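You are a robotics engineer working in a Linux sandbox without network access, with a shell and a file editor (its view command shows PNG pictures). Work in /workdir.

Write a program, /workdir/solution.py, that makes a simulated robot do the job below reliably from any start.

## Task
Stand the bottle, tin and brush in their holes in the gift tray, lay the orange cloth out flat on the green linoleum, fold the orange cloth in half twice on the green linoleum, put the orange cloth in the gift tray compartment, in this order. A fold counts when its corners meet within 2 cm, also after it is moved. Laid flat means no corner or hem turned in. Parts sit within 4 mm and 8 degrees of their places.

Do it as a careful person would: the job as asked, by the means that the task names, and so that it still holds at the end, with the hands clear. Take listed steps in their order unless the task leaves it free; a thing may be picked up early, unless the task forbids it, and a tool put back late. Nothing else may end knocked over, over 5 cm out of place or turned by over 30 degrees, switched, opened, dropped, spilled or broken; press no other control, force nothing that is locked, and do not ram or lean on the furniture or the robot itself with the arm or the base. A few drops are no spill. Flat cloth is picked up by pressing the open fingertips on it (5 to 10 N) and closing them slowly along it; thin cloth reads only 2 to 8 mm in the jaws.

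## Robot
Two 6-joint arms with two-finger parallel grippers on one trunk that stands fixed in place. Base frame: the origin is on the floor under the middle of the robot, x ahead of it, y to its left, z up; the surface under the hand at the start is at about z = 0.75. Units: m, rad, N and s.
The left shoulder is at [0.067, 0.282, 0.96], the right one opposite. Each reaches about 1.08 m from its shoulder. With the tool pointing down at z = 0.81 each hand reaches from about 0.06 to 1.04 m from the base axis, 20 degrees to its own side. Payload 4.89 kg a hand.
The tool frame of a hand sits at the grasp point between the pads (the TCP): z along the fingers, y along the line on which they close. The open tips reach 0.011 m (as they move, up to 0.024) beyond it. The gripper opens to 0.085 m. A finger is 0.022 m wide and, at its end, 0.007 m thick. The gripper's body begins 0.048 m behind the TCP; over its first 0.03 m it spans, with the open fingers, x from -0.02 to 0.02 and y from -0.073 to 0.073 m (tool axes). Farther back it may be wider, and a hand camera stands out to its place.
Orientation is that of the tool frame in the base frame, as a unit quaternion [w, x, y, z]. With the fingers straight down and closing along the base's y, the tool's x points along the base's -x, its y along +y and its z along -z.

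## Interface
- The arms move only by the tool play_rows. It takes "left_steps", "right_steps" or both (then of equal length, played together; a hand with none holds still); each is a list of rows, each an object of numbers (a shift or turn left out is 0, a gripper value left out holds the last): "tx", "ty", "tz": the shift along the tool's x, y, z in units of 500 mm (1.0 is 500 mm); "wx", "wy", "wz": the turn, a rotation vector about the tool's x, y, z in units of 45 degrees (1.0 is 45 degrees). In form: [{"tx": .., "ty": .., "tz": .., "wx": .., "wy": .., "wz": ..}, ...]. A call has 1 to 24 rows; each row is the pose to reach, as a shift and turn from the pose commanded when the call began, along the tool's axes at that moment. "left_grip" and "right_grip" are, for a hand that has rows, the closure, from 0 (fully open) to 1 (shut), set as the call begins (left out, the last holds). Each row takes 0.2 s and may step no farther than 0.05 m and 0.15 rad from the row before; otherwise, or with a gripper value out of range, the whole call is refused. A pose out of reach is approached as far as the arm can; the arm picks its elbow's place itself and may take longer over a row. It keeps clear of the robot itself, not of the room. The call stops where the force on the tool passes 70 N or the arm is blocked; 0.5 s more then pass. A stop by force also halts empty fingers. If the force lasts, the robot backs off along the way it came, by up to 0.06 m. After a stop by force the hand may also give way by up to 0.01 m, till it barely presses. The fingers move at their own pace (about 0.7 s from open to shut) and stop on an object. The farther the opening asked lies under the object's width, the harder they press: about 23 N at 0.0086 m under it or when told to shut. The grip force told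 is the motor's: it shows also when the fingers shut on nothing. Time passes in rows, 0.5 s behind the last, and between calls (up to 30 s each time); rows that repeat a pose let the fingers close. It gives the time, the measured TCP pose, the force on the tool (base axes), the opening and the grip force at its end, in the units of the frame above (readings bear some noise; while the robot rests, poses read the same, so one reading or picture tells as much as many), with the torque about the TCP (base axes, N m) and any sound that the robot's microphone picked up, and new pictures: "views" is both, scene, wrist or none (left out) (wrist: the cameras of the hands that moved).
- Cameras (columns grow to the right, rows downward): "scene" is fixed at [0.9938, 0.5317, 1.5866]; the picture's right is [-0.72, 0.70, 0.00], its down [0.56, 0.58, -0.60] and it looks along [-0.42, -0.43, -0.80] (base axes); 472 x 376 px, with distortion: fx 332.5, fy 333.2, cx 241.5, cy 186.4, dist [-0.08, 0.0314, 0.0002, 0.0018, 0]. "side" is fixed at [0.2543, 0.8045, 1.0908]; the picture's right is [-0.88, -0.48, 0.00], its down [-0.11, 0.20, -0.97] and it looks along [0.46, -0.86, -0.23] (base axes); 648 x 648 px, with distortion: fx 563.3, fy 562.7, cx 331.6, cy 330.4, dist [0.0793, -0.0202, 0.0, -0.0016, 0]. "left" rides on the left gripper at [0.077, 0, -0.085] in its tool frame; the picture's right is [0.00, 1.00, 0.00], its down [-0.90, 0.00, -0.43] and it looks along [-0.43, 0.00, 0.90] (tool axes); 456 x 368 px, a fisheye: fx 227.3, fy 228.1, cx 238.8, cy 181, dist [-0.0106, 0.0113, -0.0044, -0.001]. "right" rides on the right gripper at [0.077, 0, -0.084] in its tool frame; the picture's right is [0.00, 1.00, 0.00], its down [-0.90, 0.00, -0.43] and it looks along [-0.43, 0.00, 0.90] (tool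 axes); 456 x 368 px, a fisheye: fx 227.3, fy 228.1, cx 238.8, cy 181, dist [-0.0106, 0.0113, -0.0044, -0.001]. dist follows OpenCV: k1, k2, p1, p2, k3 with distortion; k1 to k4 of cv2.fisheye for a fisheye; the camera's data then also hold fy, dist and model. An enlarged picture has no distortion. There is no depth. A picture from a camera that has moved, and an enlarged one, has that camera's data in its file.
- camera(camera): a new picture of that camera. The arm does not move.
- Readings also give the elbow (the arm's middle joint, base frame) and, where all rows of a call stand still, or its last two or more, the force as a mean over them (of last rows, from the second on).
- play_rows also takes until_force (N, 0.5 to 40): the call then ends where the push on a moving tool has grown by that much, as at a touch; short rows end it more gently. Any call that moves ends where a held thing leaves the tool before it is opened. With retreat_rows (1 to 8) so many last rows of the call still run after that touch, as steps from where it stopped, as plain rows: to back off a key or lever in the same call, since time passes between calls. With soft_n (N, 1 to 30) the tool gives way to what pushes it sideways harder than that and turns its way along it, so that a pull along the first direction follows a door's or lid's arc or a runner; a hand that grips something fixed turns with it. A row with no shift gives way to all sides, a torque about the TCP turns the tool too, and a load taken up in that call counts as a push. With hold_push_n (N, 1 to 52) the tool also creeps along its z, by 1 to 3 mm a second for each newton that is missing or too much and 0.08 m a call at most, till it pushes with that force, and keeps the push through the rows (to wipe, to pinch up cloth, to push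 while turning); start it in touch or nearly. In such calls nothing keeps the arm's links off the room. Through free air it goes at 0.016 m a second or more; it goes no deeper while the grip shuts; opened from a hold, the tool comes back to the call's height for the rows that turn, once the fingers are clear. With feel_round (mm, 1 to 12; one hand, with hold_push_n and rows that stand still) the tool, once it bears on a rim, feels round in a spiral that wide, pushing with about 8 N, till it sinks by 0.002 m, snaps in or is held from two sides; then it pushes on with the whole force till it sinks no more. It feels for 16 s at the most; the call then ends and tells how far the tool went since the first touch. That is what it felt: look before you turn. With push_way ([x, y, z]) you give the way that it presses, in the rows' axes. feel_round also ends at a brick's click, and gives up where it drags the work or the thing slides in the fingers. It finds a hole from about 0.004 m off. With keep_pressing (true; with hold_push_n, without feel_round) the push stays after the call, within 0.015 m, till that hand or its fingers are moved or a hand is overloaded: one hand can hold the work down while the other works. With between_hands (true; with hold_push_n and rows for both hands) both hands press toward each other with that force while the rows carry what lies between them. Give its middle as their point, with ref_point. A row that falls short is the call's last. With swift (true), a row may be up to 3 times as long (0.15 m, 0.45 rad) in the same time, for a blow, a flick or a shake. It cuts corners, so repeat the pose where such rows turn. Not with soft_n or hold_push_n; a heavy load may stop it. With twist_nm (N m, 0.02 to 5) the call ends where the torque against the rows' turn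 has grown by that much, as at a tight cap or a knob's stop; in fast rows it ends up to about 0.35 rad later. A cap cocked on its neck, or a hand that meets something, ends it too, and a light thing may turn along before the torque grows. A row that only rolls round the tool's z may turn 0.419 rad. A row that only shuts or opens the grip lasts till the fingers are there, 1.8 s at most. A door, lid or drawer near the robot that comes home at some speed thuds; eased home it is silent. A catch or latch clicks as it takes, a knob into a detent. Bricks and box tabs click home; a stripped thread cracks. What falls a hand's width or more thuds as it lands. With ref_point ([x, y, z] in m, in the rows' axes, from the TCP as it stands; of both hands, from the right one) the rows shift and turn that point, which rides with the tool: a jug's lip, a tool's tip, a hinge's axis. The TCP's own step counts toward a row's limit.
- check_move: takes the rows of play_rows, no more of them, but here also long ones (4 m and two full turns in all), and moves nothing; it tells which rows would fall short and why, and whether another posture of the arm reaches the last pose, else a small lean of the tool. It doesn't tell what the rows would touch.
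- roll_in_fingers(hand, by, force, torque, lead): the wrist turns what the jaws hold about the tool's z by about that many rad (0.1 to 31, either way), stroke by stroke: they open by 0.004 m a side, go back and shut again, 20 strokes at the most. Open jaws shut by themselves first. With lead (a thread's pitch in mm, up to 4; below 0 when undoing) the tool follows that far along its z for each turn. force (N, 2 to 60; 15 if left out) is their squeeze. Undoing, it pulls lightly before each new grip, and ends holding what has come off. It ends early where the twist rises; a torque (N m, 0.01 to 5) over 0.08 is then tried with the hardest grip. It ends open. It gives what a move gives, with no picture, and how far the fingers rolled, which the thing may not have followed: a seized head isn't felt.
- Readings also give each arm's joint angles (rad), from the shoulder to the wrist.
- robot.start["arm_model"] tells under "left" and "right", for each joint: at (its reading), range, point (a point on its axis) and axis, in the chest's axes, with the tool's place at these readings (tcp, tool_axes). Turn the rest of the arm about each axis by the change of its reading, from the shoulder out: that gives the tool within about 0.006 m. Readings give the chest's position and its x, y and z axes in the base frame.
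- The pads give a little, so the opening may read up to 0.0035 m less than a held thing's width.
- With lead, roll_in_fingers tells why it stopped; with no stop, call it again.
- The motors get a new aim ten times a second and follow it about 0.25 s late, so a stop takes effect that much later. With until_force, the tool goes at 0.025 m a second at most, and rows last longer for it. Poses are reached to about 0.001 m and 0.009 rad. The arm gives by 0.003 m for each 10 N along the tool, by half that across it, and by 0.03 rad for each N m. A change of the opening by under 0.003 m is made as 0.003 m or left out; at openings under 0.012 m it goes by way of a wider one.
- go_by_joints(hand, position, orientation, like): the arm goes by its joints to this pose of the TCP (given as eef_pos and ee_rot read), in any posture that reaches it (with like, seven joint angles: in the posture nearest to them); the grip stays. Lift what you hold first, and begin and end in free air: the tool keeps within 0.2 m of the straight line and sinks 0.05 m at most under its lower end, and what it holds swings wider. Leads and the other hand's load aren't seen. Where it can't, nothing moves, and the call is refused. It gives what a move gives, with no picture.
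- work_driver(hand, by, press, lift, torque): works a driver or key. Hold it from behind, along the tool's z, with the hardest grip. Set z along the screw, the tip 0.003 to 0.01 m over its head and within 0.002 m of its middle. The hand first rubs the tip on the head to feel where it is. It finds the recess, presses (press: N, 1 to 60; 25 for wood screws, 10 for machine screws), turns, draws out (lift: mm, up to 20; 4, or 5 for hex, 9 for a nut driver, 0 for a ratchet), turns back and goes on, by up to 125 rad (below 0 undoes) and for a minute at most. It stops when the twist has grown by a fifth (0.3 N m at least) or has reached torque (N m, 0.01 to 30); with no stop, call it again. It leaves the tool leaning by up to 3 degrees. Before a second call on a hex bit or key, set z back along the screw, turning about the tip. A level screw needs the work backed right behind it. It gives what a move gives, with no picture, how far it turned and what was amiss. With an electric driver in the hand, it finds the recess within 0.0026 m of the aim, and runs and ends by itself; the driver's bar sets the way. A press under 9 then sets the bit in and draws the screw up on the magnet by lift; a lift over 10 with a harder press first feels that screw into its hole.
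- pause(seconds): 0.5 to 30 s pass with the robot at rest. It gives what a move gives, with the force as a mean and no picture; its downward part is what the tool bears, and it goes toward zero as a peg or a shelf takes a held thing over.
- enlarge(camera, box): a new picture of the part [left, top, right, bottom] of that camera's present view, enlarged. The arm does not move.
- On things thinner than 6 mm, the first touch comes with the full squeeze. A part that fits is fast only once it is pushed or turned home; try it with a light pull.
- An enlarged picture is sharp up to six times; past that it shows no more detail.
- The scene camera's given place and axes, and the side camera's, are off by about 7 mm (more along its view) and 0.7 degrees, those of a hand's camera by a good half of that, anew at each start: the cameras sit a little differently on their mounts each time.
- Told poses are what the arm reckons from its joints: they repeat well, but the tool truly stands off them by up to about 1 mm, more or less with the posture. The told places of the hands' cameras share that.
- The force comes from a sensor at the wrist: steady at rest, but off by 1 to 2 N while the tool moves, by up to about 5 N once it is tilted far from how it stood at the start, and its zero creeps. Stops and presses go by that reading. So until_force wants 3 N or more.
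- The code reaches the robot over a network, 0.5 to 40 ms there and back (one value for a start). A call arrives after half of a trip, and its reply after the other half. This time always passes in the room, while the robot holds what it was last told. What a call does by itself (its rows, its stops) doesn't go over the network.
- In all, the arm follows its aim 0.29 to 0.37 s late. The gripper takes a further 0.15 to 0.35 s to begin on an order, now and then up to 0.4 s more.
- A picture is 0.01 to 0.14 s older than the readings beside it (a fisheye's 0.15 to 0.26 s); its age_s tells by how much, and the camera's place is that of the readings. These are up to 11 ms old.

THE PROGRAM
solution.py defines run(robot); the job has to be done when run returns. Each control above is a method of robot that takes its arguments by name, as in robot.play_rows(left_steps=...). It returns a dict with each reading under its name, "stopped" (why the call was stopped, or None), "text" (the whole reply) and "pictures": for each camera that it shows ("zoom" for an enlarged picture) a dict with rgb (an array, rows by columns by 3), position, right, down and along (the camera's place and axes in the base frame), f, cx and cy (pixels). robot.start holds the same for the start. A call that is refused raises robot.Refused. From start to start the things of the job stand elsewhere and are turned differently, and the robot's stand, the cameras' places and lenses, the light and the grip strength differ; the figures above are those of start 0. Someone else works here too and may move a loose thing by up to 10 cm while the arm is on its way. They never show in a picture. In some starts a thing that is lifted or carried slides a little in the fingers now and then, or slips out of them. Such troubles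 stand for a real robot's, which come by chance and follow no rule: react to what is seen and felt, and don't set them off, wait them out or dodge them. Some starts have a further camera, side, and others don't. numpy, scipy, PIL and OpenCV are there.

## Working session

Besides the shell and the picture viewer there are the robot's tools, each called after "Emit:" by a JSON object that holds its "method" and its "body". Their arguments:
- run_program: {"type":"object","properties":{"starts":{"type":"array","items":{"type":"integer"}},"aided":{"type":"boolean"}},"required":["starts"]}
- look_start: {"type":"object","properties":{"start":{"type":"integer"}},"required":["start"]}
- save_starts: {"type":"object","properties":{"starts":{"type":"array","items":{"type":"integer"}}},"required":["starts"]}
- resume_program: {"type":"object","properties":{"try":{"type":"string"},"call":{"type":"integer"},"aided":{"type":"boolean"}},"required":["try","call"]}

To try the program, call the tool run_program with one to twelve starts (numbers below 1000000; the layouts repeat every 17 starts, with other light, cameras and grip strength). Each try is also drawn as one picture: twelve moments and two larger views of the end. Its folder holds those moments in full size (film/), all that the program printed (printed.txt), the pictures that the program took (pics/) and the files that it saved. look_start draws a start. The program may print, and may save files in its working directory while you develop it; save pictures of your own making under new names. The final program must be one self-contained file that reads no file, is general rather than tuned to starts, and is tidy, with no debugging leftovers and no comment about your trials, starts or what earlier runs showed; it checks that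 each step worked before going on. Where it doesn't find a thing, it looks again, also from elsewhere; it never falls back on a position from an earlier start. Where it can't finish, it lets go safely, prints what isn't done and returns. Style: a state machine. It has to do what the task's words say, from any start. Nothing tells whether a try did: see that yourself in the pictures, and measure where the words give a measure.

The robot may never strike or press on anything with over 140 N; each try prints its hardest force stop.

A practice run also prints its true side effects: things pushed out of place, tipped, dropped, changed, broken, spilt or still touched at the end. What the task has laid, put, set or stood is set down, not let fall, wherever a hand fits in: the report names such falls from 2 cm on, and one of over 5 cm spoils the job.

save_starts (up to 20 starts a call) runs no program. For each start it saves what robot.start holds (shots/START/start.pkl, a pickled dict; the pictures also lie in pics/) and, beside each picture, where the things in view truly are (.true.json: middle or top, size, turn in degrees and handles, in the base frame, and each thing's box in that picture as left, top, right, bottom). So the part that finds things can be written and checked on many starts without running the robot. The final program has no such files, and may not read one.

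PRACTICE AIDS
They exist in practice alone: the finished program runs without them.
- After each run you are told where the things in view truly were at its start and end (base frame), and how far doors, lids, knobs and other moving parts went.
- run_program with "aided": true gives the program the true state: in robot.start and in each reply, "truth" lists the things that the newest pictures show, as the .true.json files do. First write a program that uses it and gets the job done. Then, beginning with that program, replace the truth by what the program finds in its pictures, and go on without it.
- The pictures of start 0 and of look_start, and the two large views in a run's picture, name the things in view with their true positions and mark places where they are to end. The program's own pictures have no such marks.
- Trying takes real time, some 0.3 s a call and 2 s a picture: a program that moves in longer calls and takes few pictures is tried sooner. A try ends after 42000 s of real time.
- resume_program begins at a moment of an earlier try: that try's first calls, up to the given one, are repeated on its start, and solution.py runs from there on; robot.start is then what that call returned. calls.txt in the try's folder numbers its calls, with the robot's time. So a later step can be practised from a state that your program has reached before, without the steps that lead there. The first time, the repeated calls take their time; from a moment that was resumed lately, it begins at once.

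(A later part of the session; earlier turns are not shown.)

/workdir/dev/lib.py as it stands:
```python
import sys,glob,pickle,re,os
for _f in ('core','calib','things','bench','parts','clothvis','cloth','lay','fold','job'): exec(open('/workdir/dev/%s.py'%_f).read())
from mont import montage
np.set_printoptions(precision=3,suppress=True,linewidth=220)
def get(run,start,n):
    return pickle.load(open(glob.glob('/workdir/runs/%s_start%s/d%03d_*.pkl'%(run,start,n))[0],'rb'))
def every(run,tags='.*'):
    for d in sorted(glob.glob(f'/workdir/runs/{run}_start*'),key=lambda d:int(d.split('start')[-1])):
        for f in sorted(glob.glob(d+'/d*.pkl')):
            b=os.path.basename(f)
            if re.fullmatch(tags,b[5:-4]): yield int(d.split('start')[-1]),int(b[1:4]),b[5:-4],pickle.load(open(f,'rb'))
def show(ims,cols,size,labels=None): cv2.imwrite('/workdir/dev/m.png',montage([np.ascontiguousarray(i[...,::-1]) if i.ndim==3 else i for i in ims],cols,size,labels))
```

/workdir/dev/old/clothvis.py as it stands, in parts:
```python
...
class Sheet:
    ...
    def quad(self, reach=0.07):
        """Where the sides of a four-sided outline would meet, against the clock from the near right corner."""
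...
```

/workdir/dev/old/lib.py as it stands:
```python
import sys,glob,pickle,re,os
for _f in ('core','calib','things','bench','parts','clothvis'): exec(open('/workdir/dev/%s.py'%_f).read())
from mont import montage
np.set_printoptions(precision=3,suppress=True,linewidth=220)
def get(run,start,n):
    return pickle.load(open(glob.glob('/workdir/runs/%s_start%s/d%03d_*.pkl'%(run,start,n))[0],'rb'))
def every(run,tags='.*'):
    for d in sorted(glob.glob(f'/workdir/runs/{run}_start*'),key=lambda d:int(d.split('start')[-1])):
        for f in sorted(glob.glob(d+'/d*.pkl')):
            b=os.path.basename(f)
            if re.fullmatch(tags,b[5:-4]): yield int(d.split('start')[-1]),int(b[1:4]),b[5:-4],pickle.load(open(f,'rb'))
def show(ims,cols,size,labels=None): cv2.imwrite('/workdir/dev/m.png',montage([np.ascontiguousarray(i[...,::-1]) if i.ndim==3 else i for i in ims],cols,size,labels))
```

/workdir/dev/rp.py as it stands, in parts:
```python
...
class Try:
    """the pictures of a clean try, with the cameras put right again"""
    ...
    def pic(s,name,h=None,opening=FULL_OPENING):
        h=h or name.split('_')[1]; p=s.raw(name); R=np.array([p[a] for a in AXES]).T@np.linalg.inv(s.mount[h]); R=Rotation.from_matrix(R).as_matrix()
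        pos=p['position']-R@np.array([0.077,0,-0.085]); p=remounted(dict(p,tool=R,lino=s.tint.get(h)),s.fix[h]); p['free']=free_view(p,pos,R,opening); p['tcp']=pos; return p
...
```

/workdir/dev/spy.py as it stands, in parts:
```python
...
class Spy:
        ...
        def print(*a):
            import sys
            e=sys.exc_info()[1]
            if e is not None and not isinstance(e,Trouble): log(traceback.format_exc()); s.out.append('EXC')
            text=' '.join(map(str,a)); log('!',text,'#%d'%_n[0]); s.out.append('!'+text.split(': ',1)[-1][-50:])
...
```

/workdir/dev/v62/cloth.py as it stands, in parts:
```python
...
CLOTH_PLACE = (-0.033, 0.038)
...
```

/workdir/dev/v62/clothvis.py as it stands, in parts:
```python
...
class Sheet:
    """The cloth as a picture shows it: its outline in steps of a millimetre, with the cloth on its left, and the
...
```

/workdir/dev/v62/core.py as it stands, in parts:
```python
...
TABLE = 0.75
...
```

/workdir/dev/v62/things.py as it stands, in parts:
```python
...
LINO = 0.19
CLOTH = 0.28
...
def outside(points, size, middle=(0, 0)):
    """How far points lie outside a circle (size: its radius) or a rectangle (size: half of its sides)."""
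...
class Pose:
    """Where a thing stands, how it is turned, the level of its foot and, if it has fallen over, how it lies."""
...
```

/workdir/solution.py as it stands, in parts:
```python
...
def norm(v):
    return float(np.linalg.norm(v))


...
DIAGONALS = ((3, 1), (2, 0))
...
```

```bash
cd /workdir && cat dev/t70.py; echo ------; cat dev/t71.py; for s in 173 174 169 155; do echo == $s; ls runs/062_start$s/pics/*.png | xargs -n1 basename | tr '\n' ' '; echo; done; sed -n 320,375p runs/062_start173/calls.txt | cut -c1-150
```

```text
from rp import *
from multiprocessing import Pool
def one(d):
    run,st=os.path.basename(d).split('_start')
    try:
        T=Try(run,st); F=T.files
        ks=[i for i in range(12+4,len(F)-1) if F[i].endswith('left') and F[i+1].endswith('right') and i>20]
        k=ks[-2]; z=TABLE+.002; got=[]
        for name in [f for f in F[:k] if f.endswith('zoom')][::-1]:
            p=T.pic(name,'left'); xy=T.lino+CLOTH_PLACE
            s=Sheet(p,xy,0.24,z,T.lino,Pose((0.8,-0.6),0))
            if s.line[:,0].min()>T.lino[0]-0.207: got.append((name,s))
            if len(got)==2: break
        S=Spreader.__new__(Spreader); S.curls=np.array([BENT_UP,0,0,BENT_UP]); txt=st
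        for name,s in got[::-1]:
            q=S.turn_due(s); S.curls=np.roll(S.curls,q)
            txt+=' | cut %4.1f blunt %s turn %d'%(s.cuts.max()*1e3,(s.bluntness*1e3).round().astype(int),q)
        return txt
    except Exception as e: return '%s %r'%(st,e)
for r in Pool(8).map(one,sorted(sum([glob.glob(f'/workdir/runs/{r}_start*') for r in sys.argv[1:]],[]))): print(r)
------
from rp import *
# flat, first fold, second fold, end for every try
ims=[];lab=[]
for d in sorted(glob.glob(f'/workdir/runs/{sys.argv[1]}_start*')):
    st=d.split('start')[-1]; F=sorted(glob.glob(d+'/pics/*.png'))
    ks=[i for i in range(21,len(F)-1) if F[i].endswith('left.png') and F[i+1].endswith('right.png')]
    T=Try(sys.argv[1],st)
    for f in [f for f in F[:ks[-2]] if f.endswith('zoom.png')][::-1]:
        s=Sheet(T.pic(os.path.basename(f)[:-4],'left'),T.lino+CLOTH_PLACE,0.24,TABLE+.002,T.lino,Pose((0.8,-0.6),0))
        if outside(s.quad,(LINO,LINO),T.lino).max()<0: break
    for g in (f,F[ks[-2]+2],F[ks[-1]+2],[f for f in F if f.endswith('zoom.png')][-4]):
        ims.append(cv2.imread(g)[...,::-1]); lab.append(st+' '+os.path.basename(g)[:3])
show(ims,8,240,lab)
== 173
000_left.png 000_right.png 000_scene.png 000_side.png 001_scene.png 002_left.png 003_right.png 005_left.png 006_zoom.png 007_right.png 008_zoom.png 010_left.png 011_zoom.png 012_right.png 014_zoom.png 016_left.png 017_zoom.png 018_right.png 019_zoom.png 022_zoom.png 024_right.png 027_right.png 037_right.png 039_right.png 042_zoom.png 044_right.png 050_right.png 056_right.png 058_zoom.png 061_right.png 063_zoom.png 065_right.png 071_right.png 077_right.png 079_zoom.png 081_right.png 084_zoom.png 086_right.png 092_right.png 099_right.png 101_zoom.png 104_right.png 106_zoom.png 116_zoom.png 144_zoom.png 146_zoom.png 155_zoom.png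 163_zoom.png 175_zoom.png 177_zoom.png 186_zoom.png 197_zoom.png 209_zoom.png 218_zoom.png 228_zoom.png 239_zoom.png 250_zoom.png 252_zoom.png 261_zoom.png 269_zoom.png 278_zoom.png 289_zoom.png 300_zoom.png 302_zoom.png 310_zoom.png 319_zoom.png 329_zoom.png 331_zoom.png 340_zoom.png 349_zoom.png 357_zoom.png 364_left.png 365_right.png 372_zoom.png 380_zoom.png 389_zoom.png 396_left.png 397_right.png 403_zoom.png 412_zoom.png 419_right.png 421_right.png 429_right.png 446_right.png 448_zoom.png 450_right.png 452_zoom.png 454_right.png 457_zoom.png 459_right.png 461_zoom.png 
== 174
000_left.png 000_right.png 000_scene.png 000_side.png 001_scene.png 002_left.png 003_right.png 005_left.png 006_zoom.png 007_right.png 008_zoom.png 010_left.png 012_zoom.png 013_right.png 014_zoom.png 016_left.png 017_zoom.png 018_right.png 019_zoom.png 022_zoom.png 024_right.png 027_zoom.png 029_right.png 035_right.png 043_right.png 045_zoom.png 047_right.png 050_zoom.png 052_right.png 057_right.png 059_zoom.png 060_right.png 063_zoom.png 065_right.png 070_right.png 076_right.png 079_zoom.png 081_right.png 083_zoom.png 086_right.png 091_right.png 097_right.png 099_zoom.png 101_right.png 104_right.png 113_right.png 116_zoom.png 128_zoom.png 155_zoom.png 165_zoom.png 191_zoom.png 217_zoom.png 219_zoom.png 226_zoom.png 235_zoom.png 246_zoom.png 257_zoom.png 268_zoom.png 277_zoom.png 285_zoom.png 294_zoom.png 303_zoom.png 310_left.png 311_right.png 318_zoom.png 325_zoom.png 332_zoom.png 340_zoom.png 347_left.png 348_right.png 355_zoom.png 363_zoom.png 370_right.png 373_right.png 381_right.png 398_right.png 400_zoom.png 402_right.png 404_zoom.png 406_right.png 408_zoom.png 411_right.png 413_zoom.png 
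== 169
000_left.png 000_right.png 000_scene.png 000_side.png 001_scene.png 002_left.png 003_right.png 005_left.png 006_zoom.png 007_right.png 008_zoom.png 010_left.png 011_zoom.png 012_right.png 013_zoom.png 016_left.png 017_zoom.png 018_right.png 019_zoom.png 022_zoom.png 024_right.png 027_zoom.png 029_right.png 035_right.png 041_right.png 043_zoom.png 046_right.png 048_zoom.png 051_right.png 056_right.png 063_right.png 066_zoom.png 068_right.png 070_zoom.png 073_right.png 081_right.png 084_zoom.png 085_right.png 087_right.png 090_zoom.png 092_zoom.png 094_right.png 106_right.png 108_zoom.png 110_right.png 115_right.png 121_right.png 123_zoom.png 126_right.png 128_right.png 137_right.png 140_zoom.png 149_zoom.png 179_zoom.png 181_zoom.png 207_zoom.png 216_zoom.png 227_zoom.png 238_zoom.png 249_zoom.png 260_zoom.png 269_zoom.png 277_zoom.png 286_zoom.png 295_zoom.png 302_left.png 303_right.png 310_zoom.png 317_zoom.png 326_zoom.png 334_left.png 335_right.png 341_zoom.png 350_zoom.png 357_right.png 360_right.png 368_right.png 385_right.png 387_zoom.png 389_right.png 391_zoom.png 393_right.png 395_zoom.png 397_right.png 399_zoom.png 
== 155
000_left.png 000_right.png 000_scene.png 000_side.png 001_scene.png 002_left.png 003_right.png 005_left.png 006_zoom.png 007_right.png 008_zoom.png 010_left.png 012_zoom.png 013_right.png 014_zoom.png 016_left.png 017_zoom.png 018_right.png 019_zoom.png 022_zoom.png 024_right.png 026_zoom.png 029_right.png 034_right.png 040_right.png 043_zoom.png 045_right.png 047_zoom.png 050_right.png 055_right.png 061_right.png 063_zoom.png 065_right.png 068_zoom.png 070_right.png 075_right.png 081_right.png 084_zoom.png 086_right.png 088_zoom.png 102_zoom.png 130_zoom.png 159_zoom.png 161_zoom.png 163_zoom.png 172_zoom.png 174_zoom.png 177_zoom.png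 190_zoom.png 192_zoom.png 194_zoom.png 202_zoom.png 204_zoom.png 206_zoom.png 232_zoom.png 241_zoom.png 252_zoom.png 263_zoom.png 272_zoom.png 286_zoom.png 294_zoom.png 303_zoom.png 312_zoom.png 319_left.png 320_right.png 327_zoom.png 335_zoom.png 344_zoom.png 351_left.png 352_right.png 358_zoom.png 368_zoom.png 375_right.png 392_right.png 395_zoom.png 397_right.png 399_zoom.png 401_right.png 403_zoom.png 405_right.png 407_zoom.png 
320 533.1 s play_rows
321 533.4 s camera
322 533.5 s camera
323 535.6 s play_rows
324 536.9 s play_rows
325 538.2 s play_rows
326 539.2 s play_rows
327 542.0 s play_rows
328 542.3 s enlarge
329 544.0 s play_rows
330 545.4 s play_rows
331 546.7 s play_rows
332 548.0 s play_rows
333 551.2 s play_rows
334 552.3 s play_rows
335 553.9 s play_rows
336 554.2 s enlarge
337 555.9 s play_rows
338 557.4 s play_rows
339 558.6 s play_rows
340 559.9 s play_rows
341 561.5 s play_rows
342 562.6 s play_rows
343 564.1 s play_rows
344 564.5 s enlarge
345 566.5 s play_rows
346 567.8 s play_rows
347 569.0 s play_rows
348 570.9 s play_rows
349 572.2 s play_rows
350 576.9 s play_rows
351 577.2 s camera
352 577.3 s camera
353 579.3 s play_rows
354 580.5 s play_rows
355 581.8 s play_rows
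356 583.0 s play_rows
357 586.6 s play_rows
358 587.0 s enlarge
359 589.4 s play_rows
360 590.9 s play_rows
361 592.2 s play_rows
362 597.6 s play_rows
363 598.5 s play_rows
364 599.6 s play_rows
365 601.1 s play_rows
366 601.4 s enlarge
367 602.6 s play_rows
368 604.1 s play_rows
369 605.4 s play_rows
370 607.0 s play_rows
371 608.1 s play_rows
372 610.3 s play_rows
373 610.6 s camera
374 617.9 s play_rows
375 618.2 s camera
```

```bash
cd /workdir/dev && cat > t72.py <<'E'
from rp import *
sel={'173':['331','340','349','357'],'174':['285','294','303','318'],'169':['277','286','295','310'],'155':['272','286','294','312']}
ims=[];lab=[]
for st,ns in sel.items():
    T=Try('062',st)
    for n in ns:
        ims.append(cv2.imread(f'/workdir/runs/062_start{st}/pics/{n}_zoom.png')[...,::-1]); lab.append(st+' '+n)
        s=Sheet(T.pic(n+'_zoom','left'),T.lino+CLOTH_PLACE,0.24,TABLE+.002,T.lino,Pose((0.8,-0.6),0))
        print(st,n,'area %.3f'%(s.area/CLOTH**2),'sides',(s.sides*1e3).round().astype(int),'cuts',(s.cuts*1e3).round(1),'blunt',(s.bluntness*1e3).round().astype(int),'beyond lino %.0f mm'%(outside(s.quad,(LINO,LINO),T.lino).max()*1e3))
show(ims,4,440,lab)
E
python3 t72.py
```

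```text
173 331 area 0.915 sides [272 268 260 261] cuts [2.9 2.8 3.3 3.6] blunt [7 7 8 9] beyond lino -6 mm
173 340 area 0.898 sides [260 272 262 261] cuts [2.8 3.3 2.4 3.6] blunt [7 8 6 9] beyond lino 45 mm
173 349 area 0.926 sides [261 273 270 262] cuts [3.8 2.7 2.3 3.8] blunt [9 7 6 9] beyond lino 31 mm
173 357 area 0.917 sides [262 272 268 261] cuts [3.3 2.8 2.6 3.4] blunt [8 7 6 8] beyond lino 35 mm
174 285 area 0.961 sides [271 279 273 275] cuts [6.8 2.8 3.7 3.3] blunt [17  7  9  8] beyond lino -11 mm
174 294 area 0.965 sides [277 275 279 270] cuts [3.3 3.6 3.3 8.3] blunt [ 8  9  8 21] beyond lino 37 mm
174 303 area 0.963 sides [275 277 278 271] cuts [ 2.8  3.1  3.7 12.4] blunt [ 7  8  9 13] beyond lino 37 mm
174 318 area 0.500 sides [138 279 139 281] cuts [5.4 3.8 5.5 4.8] blunt [14 10 14 12] beyond lino -9 mm
169 277 area 0.927 sides [271 271 267 269] cuts [3.2 4.1 3.1 7.6] blunt [ 8 10  8 10] beyond lino -14 mm
169 286 area 0.928 sides [272 269 272 264] cuts [8.4 4.1 3.3 3.3] blunt [ 8 10  8  8] beyond lino 37 mm
169 295 area 0.932 sides [272 272 272 265] cuts [15.9  3.8  3.7  4.1] blunt [31  9  9 10] beyond lino 35 mm
169 310 area 0.483 sides [134 275 136 276] cuts [6.  3.8 4.1 4.5] blunt [15 10 10 11] beyond lino -13 mm
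155 272 area 0.951 sides [275 272 272 275] cuts [2.8 3.6 3.3 8. ] blunt [ 7  9  8 20] beyond lino -7 mm
155 286 area 0.945 sides [272 273 274 273] cuts [3.7 6.  3.4 2.9] blunt [ 9 15  8  7] beyond lino 40 mm
155 294 area 0.929 sides [273 269 274 267] cuts [7.9 3.4 3.6 3.3] blunt [20  8  9  8] beyond lino 36 mm
155 312 area 0.944 sides [273 275 273 271] cuts [6.8 3.6 3.6 4.2] blunt [17  9  9  9] beyond lino 38 mm
```

View /workdir/dev/m.png

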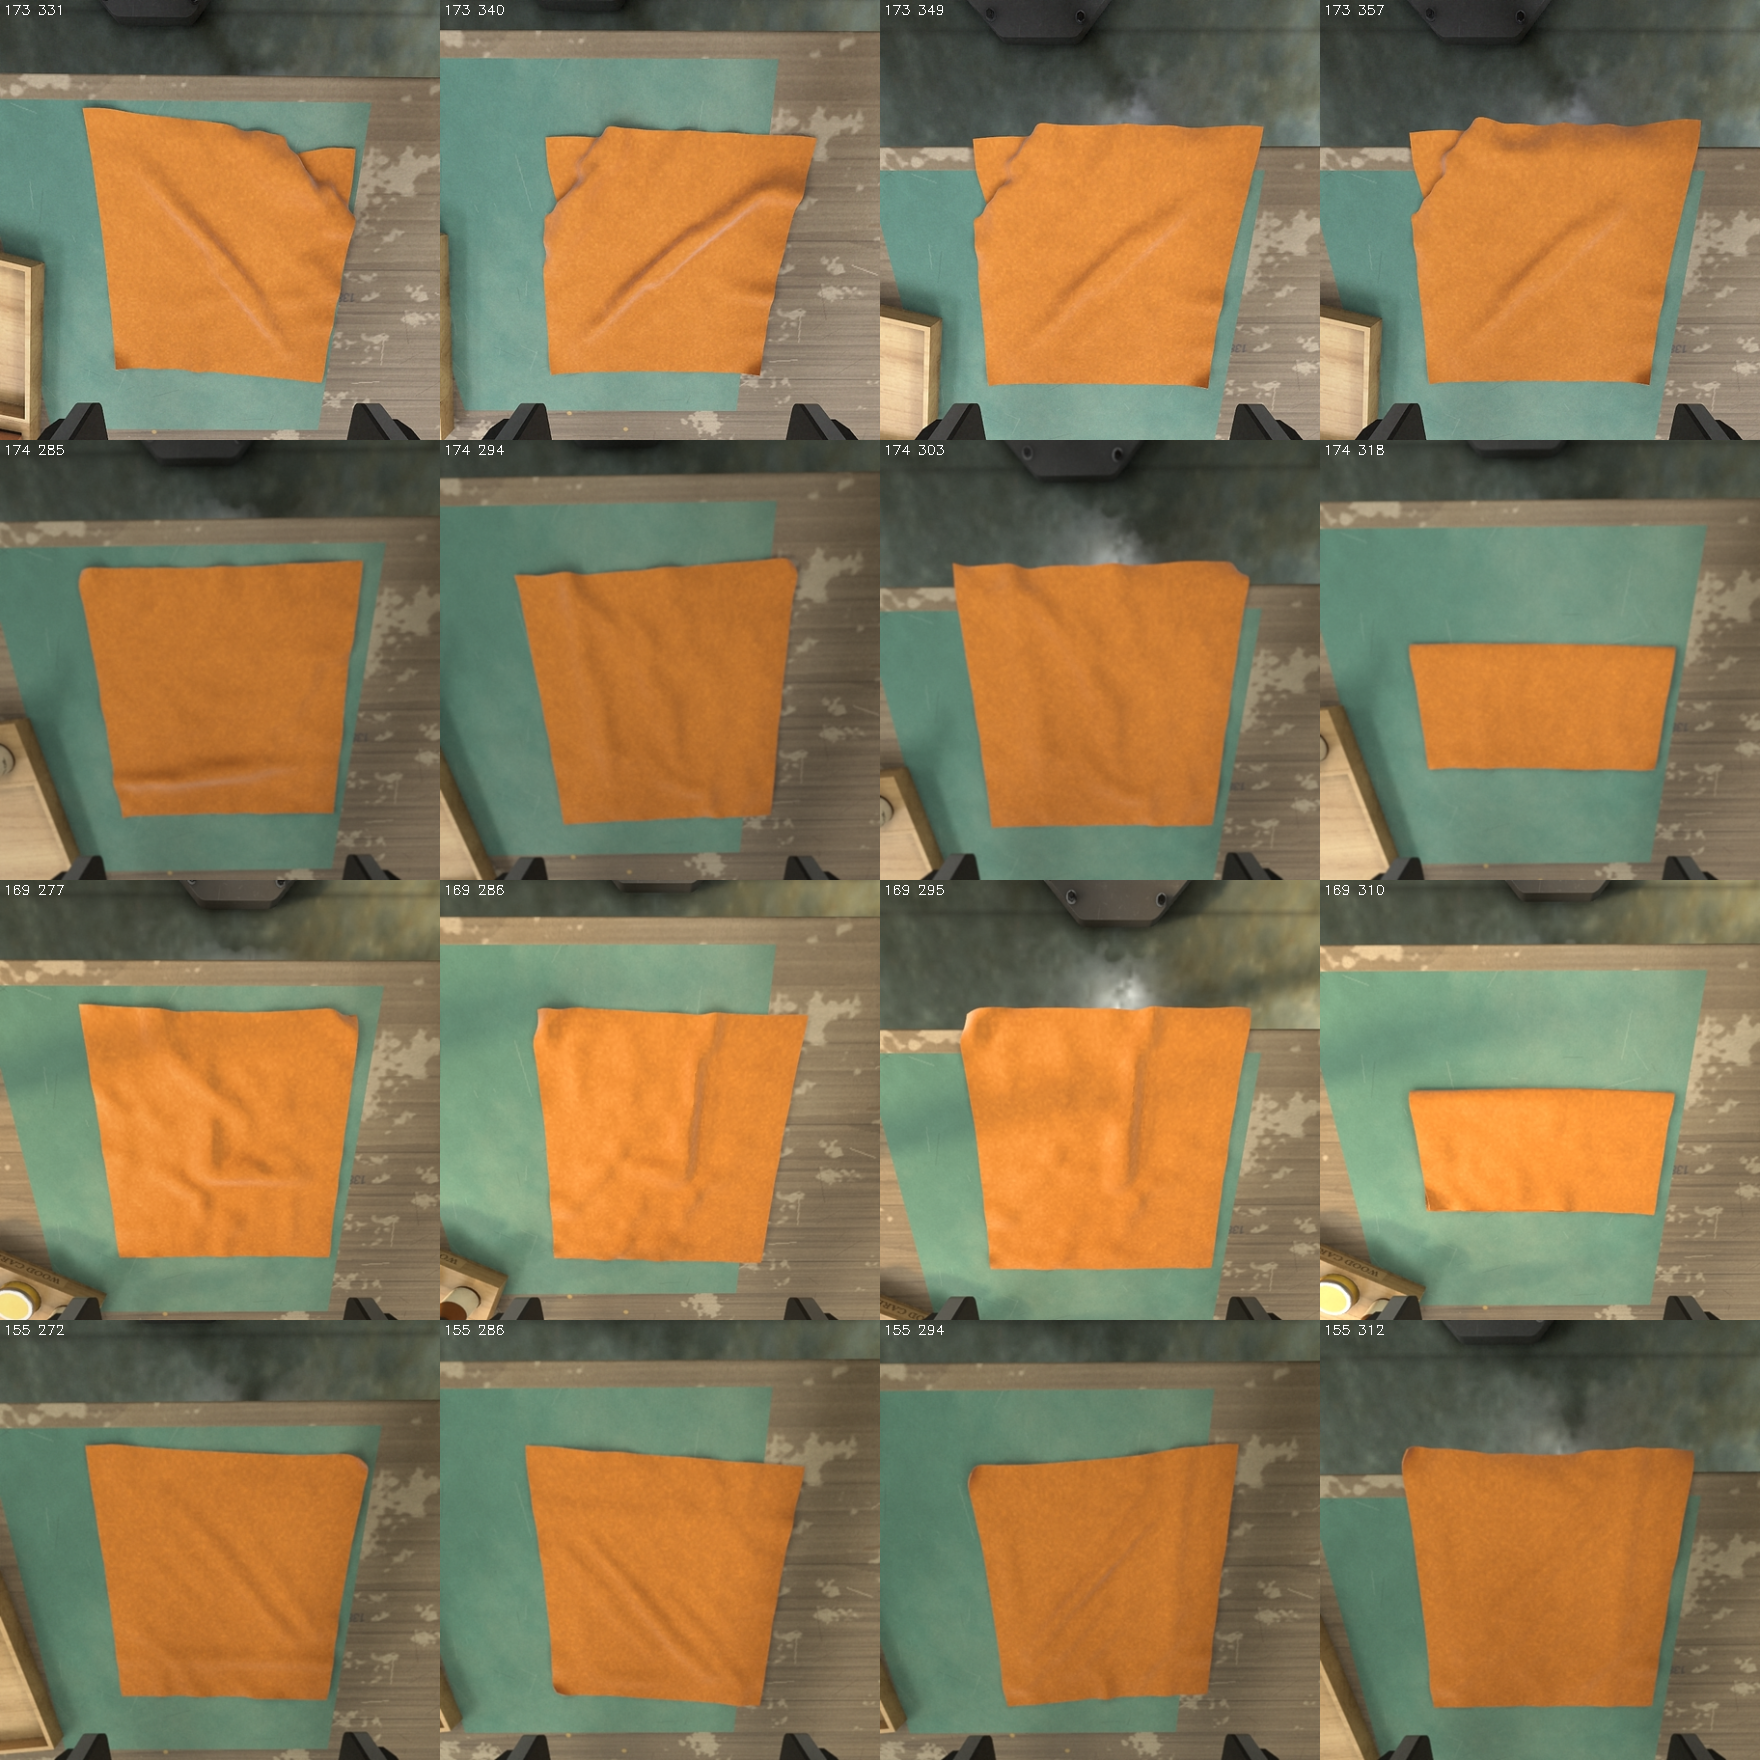

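```bash
cd /workdir; for r in 057 058 059 060 061 062; do for f in $(ls -d runs/${r}_start* 2>/dev/null); do stat -c '%y %n' $f/printed.txt; done | sort | sed -n '1p;$p'; done; stat -c '%y %n' dev/v6*/solution.py; cat dev/rp.py; cat dev/mk.sh
```

```text
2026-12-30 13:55:29.993650040 +0000 runs/057_start148/printed.txt
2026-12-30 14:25:13.269149478 +0000 runs/057_start154/printed.txt
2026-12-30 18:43:58.900452240 +0000 runs/058_start147/printed.txt
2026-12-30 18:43:58.900452240 +0000 runs/058_start147/printed.txt
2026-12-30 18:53:24.116426857 +0000 runs/059_start147/printed.txt
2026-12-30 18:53:24.116426857 +0000 runs/059_start147/printed.txt
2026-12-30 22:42:35.503809297 +0000 runs/060_start147/printed.txt
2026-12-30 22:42:35.503809297 +0000 runs/060_start147/printed.txt
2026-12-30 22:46:10.403460314 +0000 runs/061_start158/printed.txt
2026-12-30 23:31:08.143678494 +0000 runs/061_start165/printed.txt
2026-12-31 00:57:11.023446634 +0000 runs/062_start176/printed.txt
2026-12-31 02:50:34.279141108 +0000 runs/062_start172/printed.txt
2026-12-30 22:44:11.850649811 +0000 dev/v61/solution.py
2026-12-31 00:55:39.950589776 +0000 dev/v62/solution.py
from lib import *
import json
class Try:
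    """the pictures of a clean try, with the cameras put right again"""
    def __init__(s,run,start):
        s.dir=f'/workdir/runs/{run}_start{start}/pics/'; s.files=[os.path.basename(f)[:-4] for f in sorted(glob.glob(s.dir+'*.png'))]
        s.mount={}; s.fix={h:np.zeros(6) for h in HANDS}; s.tint={}
        for h in HANDS:
            p=s.raw('000_'+h); s.mount[h]=DOWN.T@np.array([p[a] for a in AXES]).T
        sc=s.raw('000_scene'); sc['lino']=lino_tint(dict(sc,free=np.ones(sc['rgb'].shape[:2],bool)),(0.75,0),(0.25,0.45)); sc['free']=np.ones(sc['rgb'].shape[:2],bool)
        s.lino=locate('lino',[sc],(0.75,0.0),(0.25,0.4),cell=0.005)[0].xy
        rest=[f for f in s.files if int(f[:3])>3][:12]
        for k,h in enumerate(HANDS):
            c=s.lino+((-0.02,0.24) if h=='left' else (-0.04,-0.34))
            s.fix[h],n=mount_error([s.pic(rest[4*i+2*k+1],h) for i in range(3)],c,0.2)
            wide=[s.pic(rest[4*i+2*k],h) for i in range(3)]
            s.tint[h]=np.median([lino_tint(p,s.lino,0.17) for p in wide],0)
            if h=='left': s.lino=np.median([fit_edges('lino',dict(p,lino=s.tint[h]),Pose(s.lino),(0.04,0.015,0.004))[0].xy for p in wide],0)
    def raw(s,name):
        p={k:(np.array(v) if isinstance(v,list) else v) for k,v in json.load(open(s.dir+name+'.json')).items()}
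        p['rgb']=np.ascontiguousarray(cv2.imread(s.dir+name+'.png')[...,::-1]); return p
    def pic(s,name,h=None,opening=FULL_OPENING):
        h=h or name.split('_')[1]; p=s.raw(name); R=np.array([p[a] for a in AXES]).T@np.linalg.inv(s.mount[h]); R=Rotation.from_matrix(R).as_matrix()
        pos=p['position']-R@np.array([0.077,0,-0.085]); p=remounted(dict(p,tool=R,lino=s.tint.get(h)),s.fix[h]); p['free']=free_view(p,pos,R,opening); p['tcp']=pos; return p
    def sheet(s,name,xy,half,h='left',opening=FULL_OPENING,z=TABLE+.002):
        return Sheet(s.pic(name,h,opening),xy,half,z,s.lino,Pose((0.8,-0.6),0))
#!/bin/bash
cd /workdir/dev; cat core.py calib.py things.py bench.py parts.py clothvis.py cloth.py lay.py fold.py job.py "$@" > ../solution.py; python3 -m py_compile ../solution.py; python3 -m pyflakes ../solution.py 2>/dev/null | head
```

```bash
cd /workdir/dev && cat > t73.py <<'E'
from rp import *
ns=['239','250','252','261','269','278','289','300','302','310','319','329','331']
ims=[];lab=[]
T=Try('062','173')
for n in ns:
    ims.append(cv2.imread(f'/workdir/runs/062_start173/pics/{n}_zoom.png')[...,::-1]); lab.append('173 '+n)
    s=Sheet(T.pic(n+'_zoom','left'),T.lino+CLOTH_PLACE,0.24,TABLE+.002,T.lino,Pose((0.8,-0.6),0))
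    print(n,'area %.3f'%(s.area/CLOTH**2),'sides',(s.sides*1e3).round().astype(int),'cuts',(s.cuts*1e3).round(1),'bulge %.1f'%(s.bulge*1e3),'diag',[round(norm(s.quad[i]-s.quad[j])*1e3) for i,j in DIAGONALS])
for n in ['364_left','365_right']:
    ims.append(cv2.imread(f'/workdir/runs/062_start173/pics/{n}.png')[...,::-1]); lab.append('173 '+n)
show(ims,5,380,lab)
E
python3 t73.py; sed -n 1830,1965p ../solution.py
```

```text
239 area 0.824 sides [268 268 231 239] cuts [ 3.7  2.8  3.3 15.1] bulge 21.3 diag [337, 371]
250 area 0.682 sides [255 229 229 228] cuts [ 4.5 12.   3.6 23.5] bulge 26.7 diag [286, 374]
252 area 0.679 sides [257 229 229 228] cuts [ 4.4 12.2  3.6 23.4] bulge 29.1 diag [287, 374]
261 area 0.731 sides [260 261 232 229] cuts [ 4.1  3.3  3.6 38.2] bulge 41.0 diag [317, 374]
269 area 0.766 sides [267 259 244 228] cuts [ 3.6  3.3  3.2 38.2] bulge 43.4 diag [319, 382]
278 area 0.803 sides [268 268 235 230] cuts [ 3.3  2.9  3.3 13.7] bulge 24.1 diag [324, 378]
289 area 0.841 sides [271 270 246 234] cuts [ 3.3  3.6  3.7 19.1] bulge 26.2 diag [330, 388]
300 area 0.720 sides [259 229 231 233] cuts [ 3.5  8.4  3.7 14.9] bulge 21.9 diag [297, 371]
302 area 0.716 sides [263 227 230 230] cuts [ 3.7  7.   3.3 13.2] bulge 24.0 diag [298, 370]
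310 area 0.783 sides [262 261 247 230] cuts [ 3.6  2.8  4.  22.1] bulge 24.1 diag [333, 372]
319 area 0.885 sides [269 263 254 261] cuts [3.6 3.1 3.6 3.4] bulge 10.8 diag [363, 377]
329 area 0.913 sides [271 269 260 261] cuts [3.5 3.1 3.6 3.8] bulge 10.2 diag [360, 389]
331 area 0.915 sides [272 268 260 261] cuts [2.9 2.8 3.3 3.6] bulge 10.0 diag [360, 389]
            return dict({h: by_tips(spot(h, depth, z + 0.011 * abs(rots[h][2, 0])), rots[h]) for h in hands}, **step)

        self.bench.travel(0.008, **tips(HANDS, 0.05, 0.06))
        for cut, hand in sorted(zip(cuts, HANDS)):
            depth, z = (0.059, 0.004) if cut > 0.007 else (0.04, 0.016)
            self.bench.move(tips([hand], depth, z + 0.016), tips([hand], depth, z, step=0.008),
                            tips([hand], 0.019, 0.004, step=0.011), rest=1)
            self.cloth.press([hand], 5)
        apart = {h: (arms.pos(h) - at(SIDE[h] * inward * pull, 0), None) for h in HANDS}
        arms.go(apart, step=0.004, rest=1, hold_push_n=5)
        arms.go(tips(HANDS, 0.012 - pull, 0.013), rest=2, opening=0.025)
        self.bench.lift_off(HANDS, 0.05)


# ---------------------------------------------------------------- folding the cloth and putting it away

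OVERHANG, DIP, SPLAY = 0.026, 0.35, 1.2
GIVE = 0.004  # Drawn out, the cloth loses half of what its creases take up and stretches by this much.
CREEP = 0.003  # A fold draws its upper layer back by this much as it settles.
LANDING_DIPS = (0.65, 0.8, 0.98)
HALF_DIAGONAL = DIAGONAL / 4  # Of the cloth folded twice.
CORNER_OVERHANG = 0.039
HOLD_DEPTHS = (0.025, 0.032)
THREE_LAYERS, FOUR_LAYERS = 0.0035, 0.0038  # What the jaws read at most on three layers, and at least on four.


def scooping(hand):
    """How a hand comes in from the side, along the table's edge."""
    return facing(way(-SIDE[hand] * SPLAY), DIP, -SIDE[hand])


def flip(hand, start, end, dip):
    """The way of a hand's finger tips through a fold; it turns over with its corner and lands at this dip."""
    halfway = leaned(tool(SIDE[hand] * np.pi / 2), (0, -SIDE[hand]), 1.1)
    landed = facing(way(np.pi + SIDE[hand] * SPLAY), dip, SIDE[hand])
    turns = Slerp([0, 0.5, 1], Rotation.from_matrix([scooping(hand), halfway, landed]))
    arc = ((0, 0), (0.1, 0.25), (0.25, 0.58), (0.5, 0.82), (0.75, 0.62), (0.9, 0.3), (1, 0))
    radius = norm(end - start) / 2
    return [(at(start + (end - start) * t, TABLE + 0.016 + 0.004 * t + rise * radius), turns(t).as_matrix())
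            for t, rise in arc]


def swept(path):
    """The room that the shut gripper takes up along such a way, and as it is drawn out at the end."""
    tips, rot = path[-1]
    path = path + [(tips - at(unit(rot[:2, 2]), 0) * 0.036, rot)]
    return np.vstack([placed(gripper_balls(0.015), *by_tips(*leg)) for leg in path])


class Folder:
    """Takes the cloth by its faces where it is slid over the table's edge, which leaves no pleats in it."""

    def __init__(self, cloth):
        self.cloth, self.bench, self.arms = cloth, cloth.bench, cloth.arms
        self.open_way = None  # The way in which the loose corners of the folded cloth point, while that is known.

    def needed_room(self):
        """The room beside the cloth's place that laying out and folding take up, as balls."""
        points, _ = rim((CLOTH / 2, CLOTH / 2), self.cloth.place, 0.02)
        start = np.array([self.bench.edge - 0.014, self.cloth.place[1] - CLOTH / 2 + 0.022])
        balls = swept(flip("right", start, start + AHEAD * (CLOTH - 0.02), LANDING_DIPS[-1])) + (0, 0, 0, 0.008)
        over_hems = np.c_[points, np.tile((TABLE + 0.12, 0.1), (len(points), 1))]
        return np.vstack([over_hems, balls[balls[:, 2] < TABLE + 0.15]])

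    def _to_edge(self, sheet, side):
        """Slides the cloth until the side from this corner to the one before it overhangs the table's edge evenly.

        Gives the view of it there, and its length from each hand's corner to the far end.
        """
        edge, y, quad = self.bench.edge, self.cloth.place[1], np.roll(sheet.quad, -side, 0)
        lengths = dict.fromkeys(HANDS, CLOTH)
        for _ in range(6):
            for hand, near, far in (("right", 0, 1), ("left", 3, 2)):
                if quad[near, 0] > edge + 0.004:
                    if norm(quad[near] - quad[far]) < lengths[hand] - 0.026:
                        raise Trouble("the cloth has buckled")
                    lengths[hand] = (norm(quad[near] - quad[far]) + CLOTH) / 2 + GIVE
                quad[near] = quad[far] + unit(quad[near] - quad[far]) * lengths[hand]
            if np.abs(edge - quad[[0, 3], 0] - OVERHANG).max() < 0.004 and abs(quad[:, 1].mean() - y) < 0.015:
                return sheet, lengths
            turn = wrap(np.pi / 2 - heading(quad[3] - quad[0]))
            goal = np.array([edge + np.mean(list(lengths.values())) / 2 - OVERHANG + 0.04 * (abs(turn) > 0.3), y])
            if norm(quad[3] - quad[0]) > 0.75 * CLOTH:
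                self.cloth.haul(quad.mean(0), goal, turn)
            else:
                lead = 0.07 * (abs(turn) < 0.3 and goal[0] < quad[:, 0].mean())
                self.cloth.glide(quad.mean(0) - lead * way(-turn), goal - lead * AHEAD, turn)
            area, sheet = sheet.area, self.cloth.view("left", goal, 0.18)
            if abs(sheet.area / area - 1) > 0.15:
                raise Trouble("the cloth has not slid as a whole")
            quad = sheet.quad.copy()
        raise Trouble("the cloth does not come to lie at the table's edge")

    def _under(self, rots, tips, opening, **step):
        """The poses with the tip of each hand's lower finger at its point."""
        for hand, rot in rots.items():
            upward = rot[:, 1] * np.sign(rot[2, 1])
            step[hand] = (tips[hand] - rot[:, 2] * tip_reach(opening) + upward * opening / 2, rot)
        return step

    def _scoop_ends(self, places):
        """Comes in from both sides under the overhanging hem and takes its ends by their faces."""
        rots = {h: scooping(h) for h in HANDS}

        def under(back, out, z, opening, **step):
            x = self.bench.edge - 0.011 * np.sin(SPLAY) - out
            tips = {h: np.array([x, places[h], TABLE + z]) - at(unit(rots[h][:2, 2]), 0) * back for h in HANDS}
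            return self._under(rots, tips, opening, **step)

        self.bench.travel(0.058, **under(0.05, 0.003, 0.06, 0.058))
        self.bench.move(under(0.05, 0.003, -0.028, 0.058))
        self.bench.move(under(0, 0.003, -0.028, 0.058, step=0.02))
        self.cloth.holding = list(HANDS)
        self.arms.go(under(0, 0.004, -0.004, 0.016, step=0.005), opening=0.016)
        self.arms.go(under(0, 0.004, 0, 0), rest=2, opening=0)
        self.cloth.check_hold()

    def _flips(self, starts, ends):
        """The stops of both hands through a fold, landing as flat as there is room."""
        paths = [max((flip(h, starts[h], ends[h], dip) for dip in LANDING_DIPS),
                     key=lambda path: min(0.008, clearance(swept(path), self.bench.things))) for h in HANDS]
        return [dict(zip(HANDS, legs)) for legs in zip(*paths)]

    def _drift(self, hand, corner):
        """How far the corner that a hand is making for has been dragged."""
        out = np.array([1, SIDE[hand]])
        try:
            sheet = self.cloth.read(self.bench.eyes.wide(hand), corner - 0.02 * out, 0.06)
        except NotSeen:
            return np.zeros(2)
        return np.clip(sheet.corner_near(corner, out) - corner, -0.035, 0.02)

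    def fold(self, sheet, side):
        """Lays the corners of one side, from this corner to the one before it, on those of the opposite side."""
        arms, edge = self.arms, self.bench.edge
        sheet, lengths = self._to_edge(sheet, side)
```

View /workdir/dev/m.png

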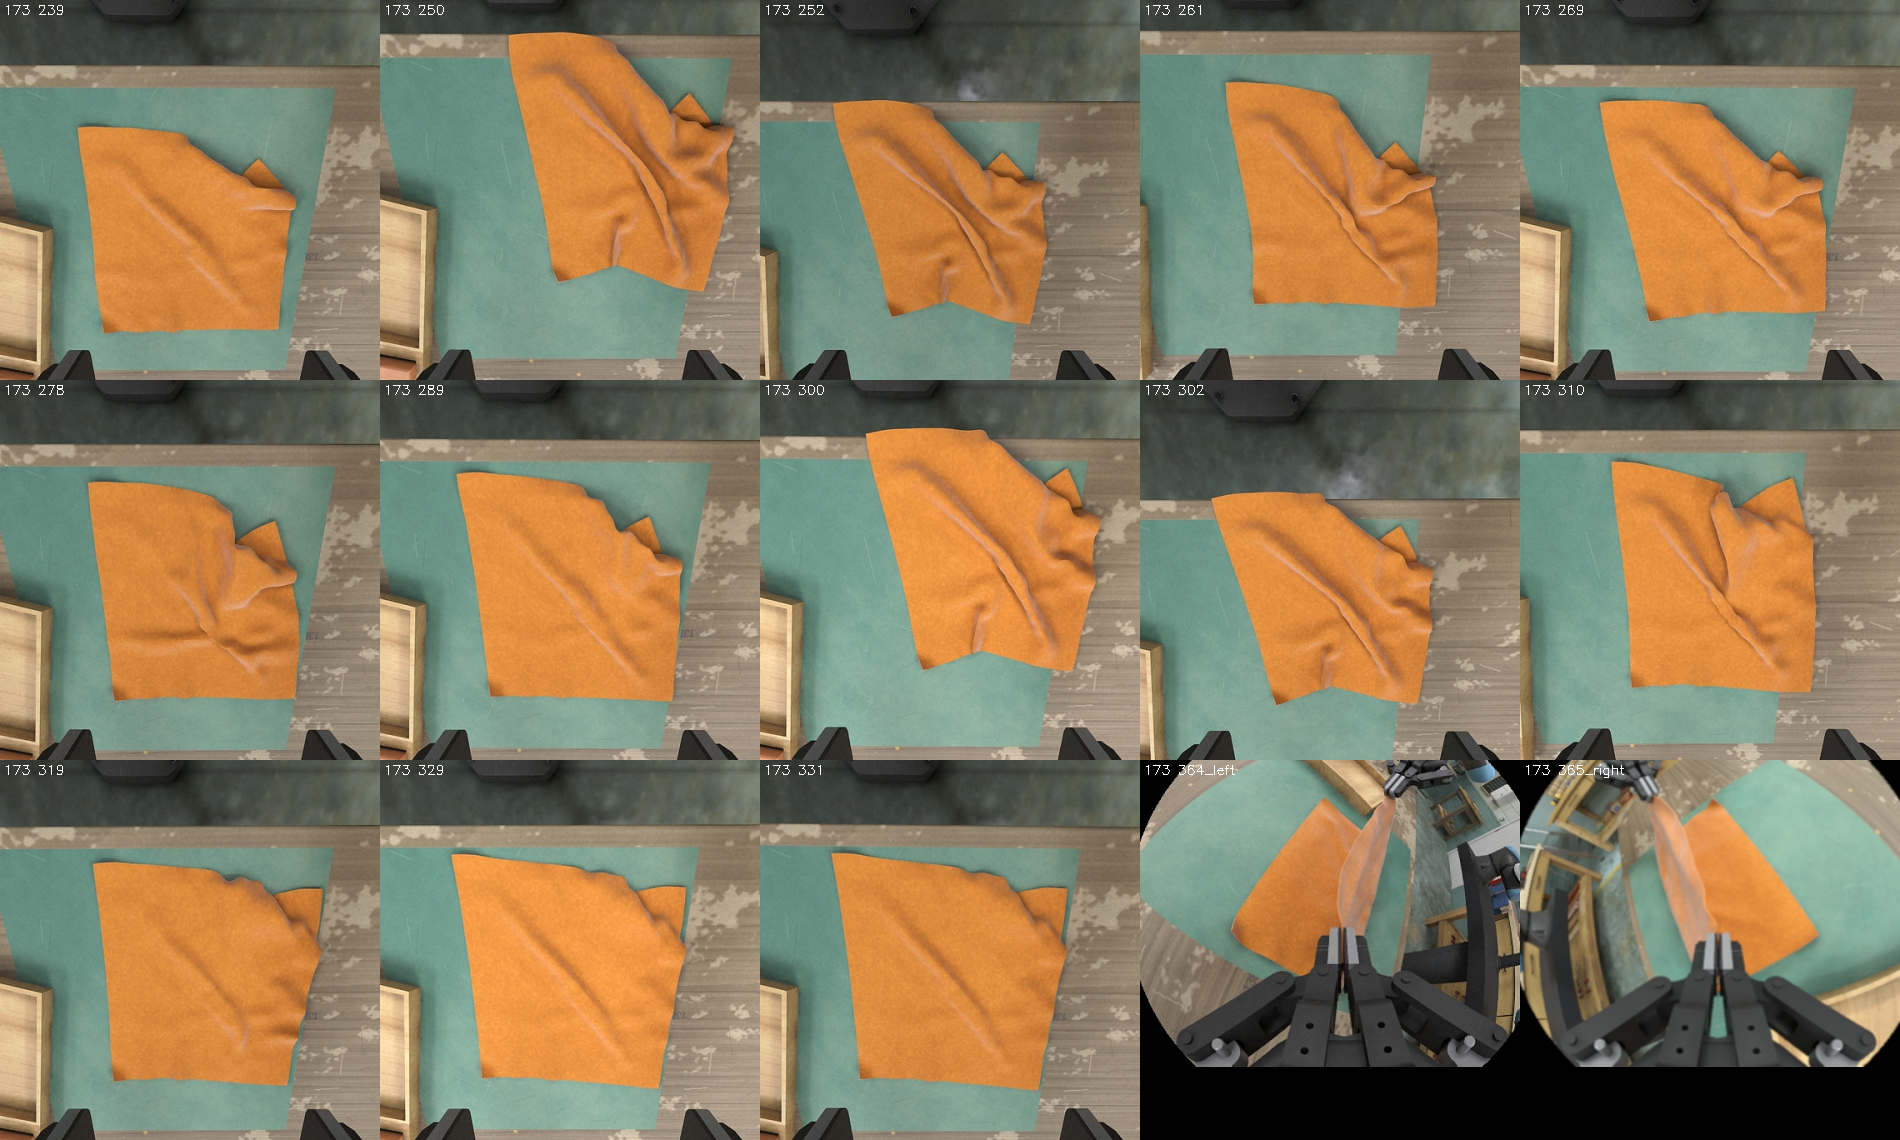

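Emit:
{"method": "save_starts", "body": {"starts": [0]}}

```text
shots/0: start.pkl, pics/000_scene.true.json, pics/000_right.true.json, pics/000_left.true.json, pics/000_side.true.json
```

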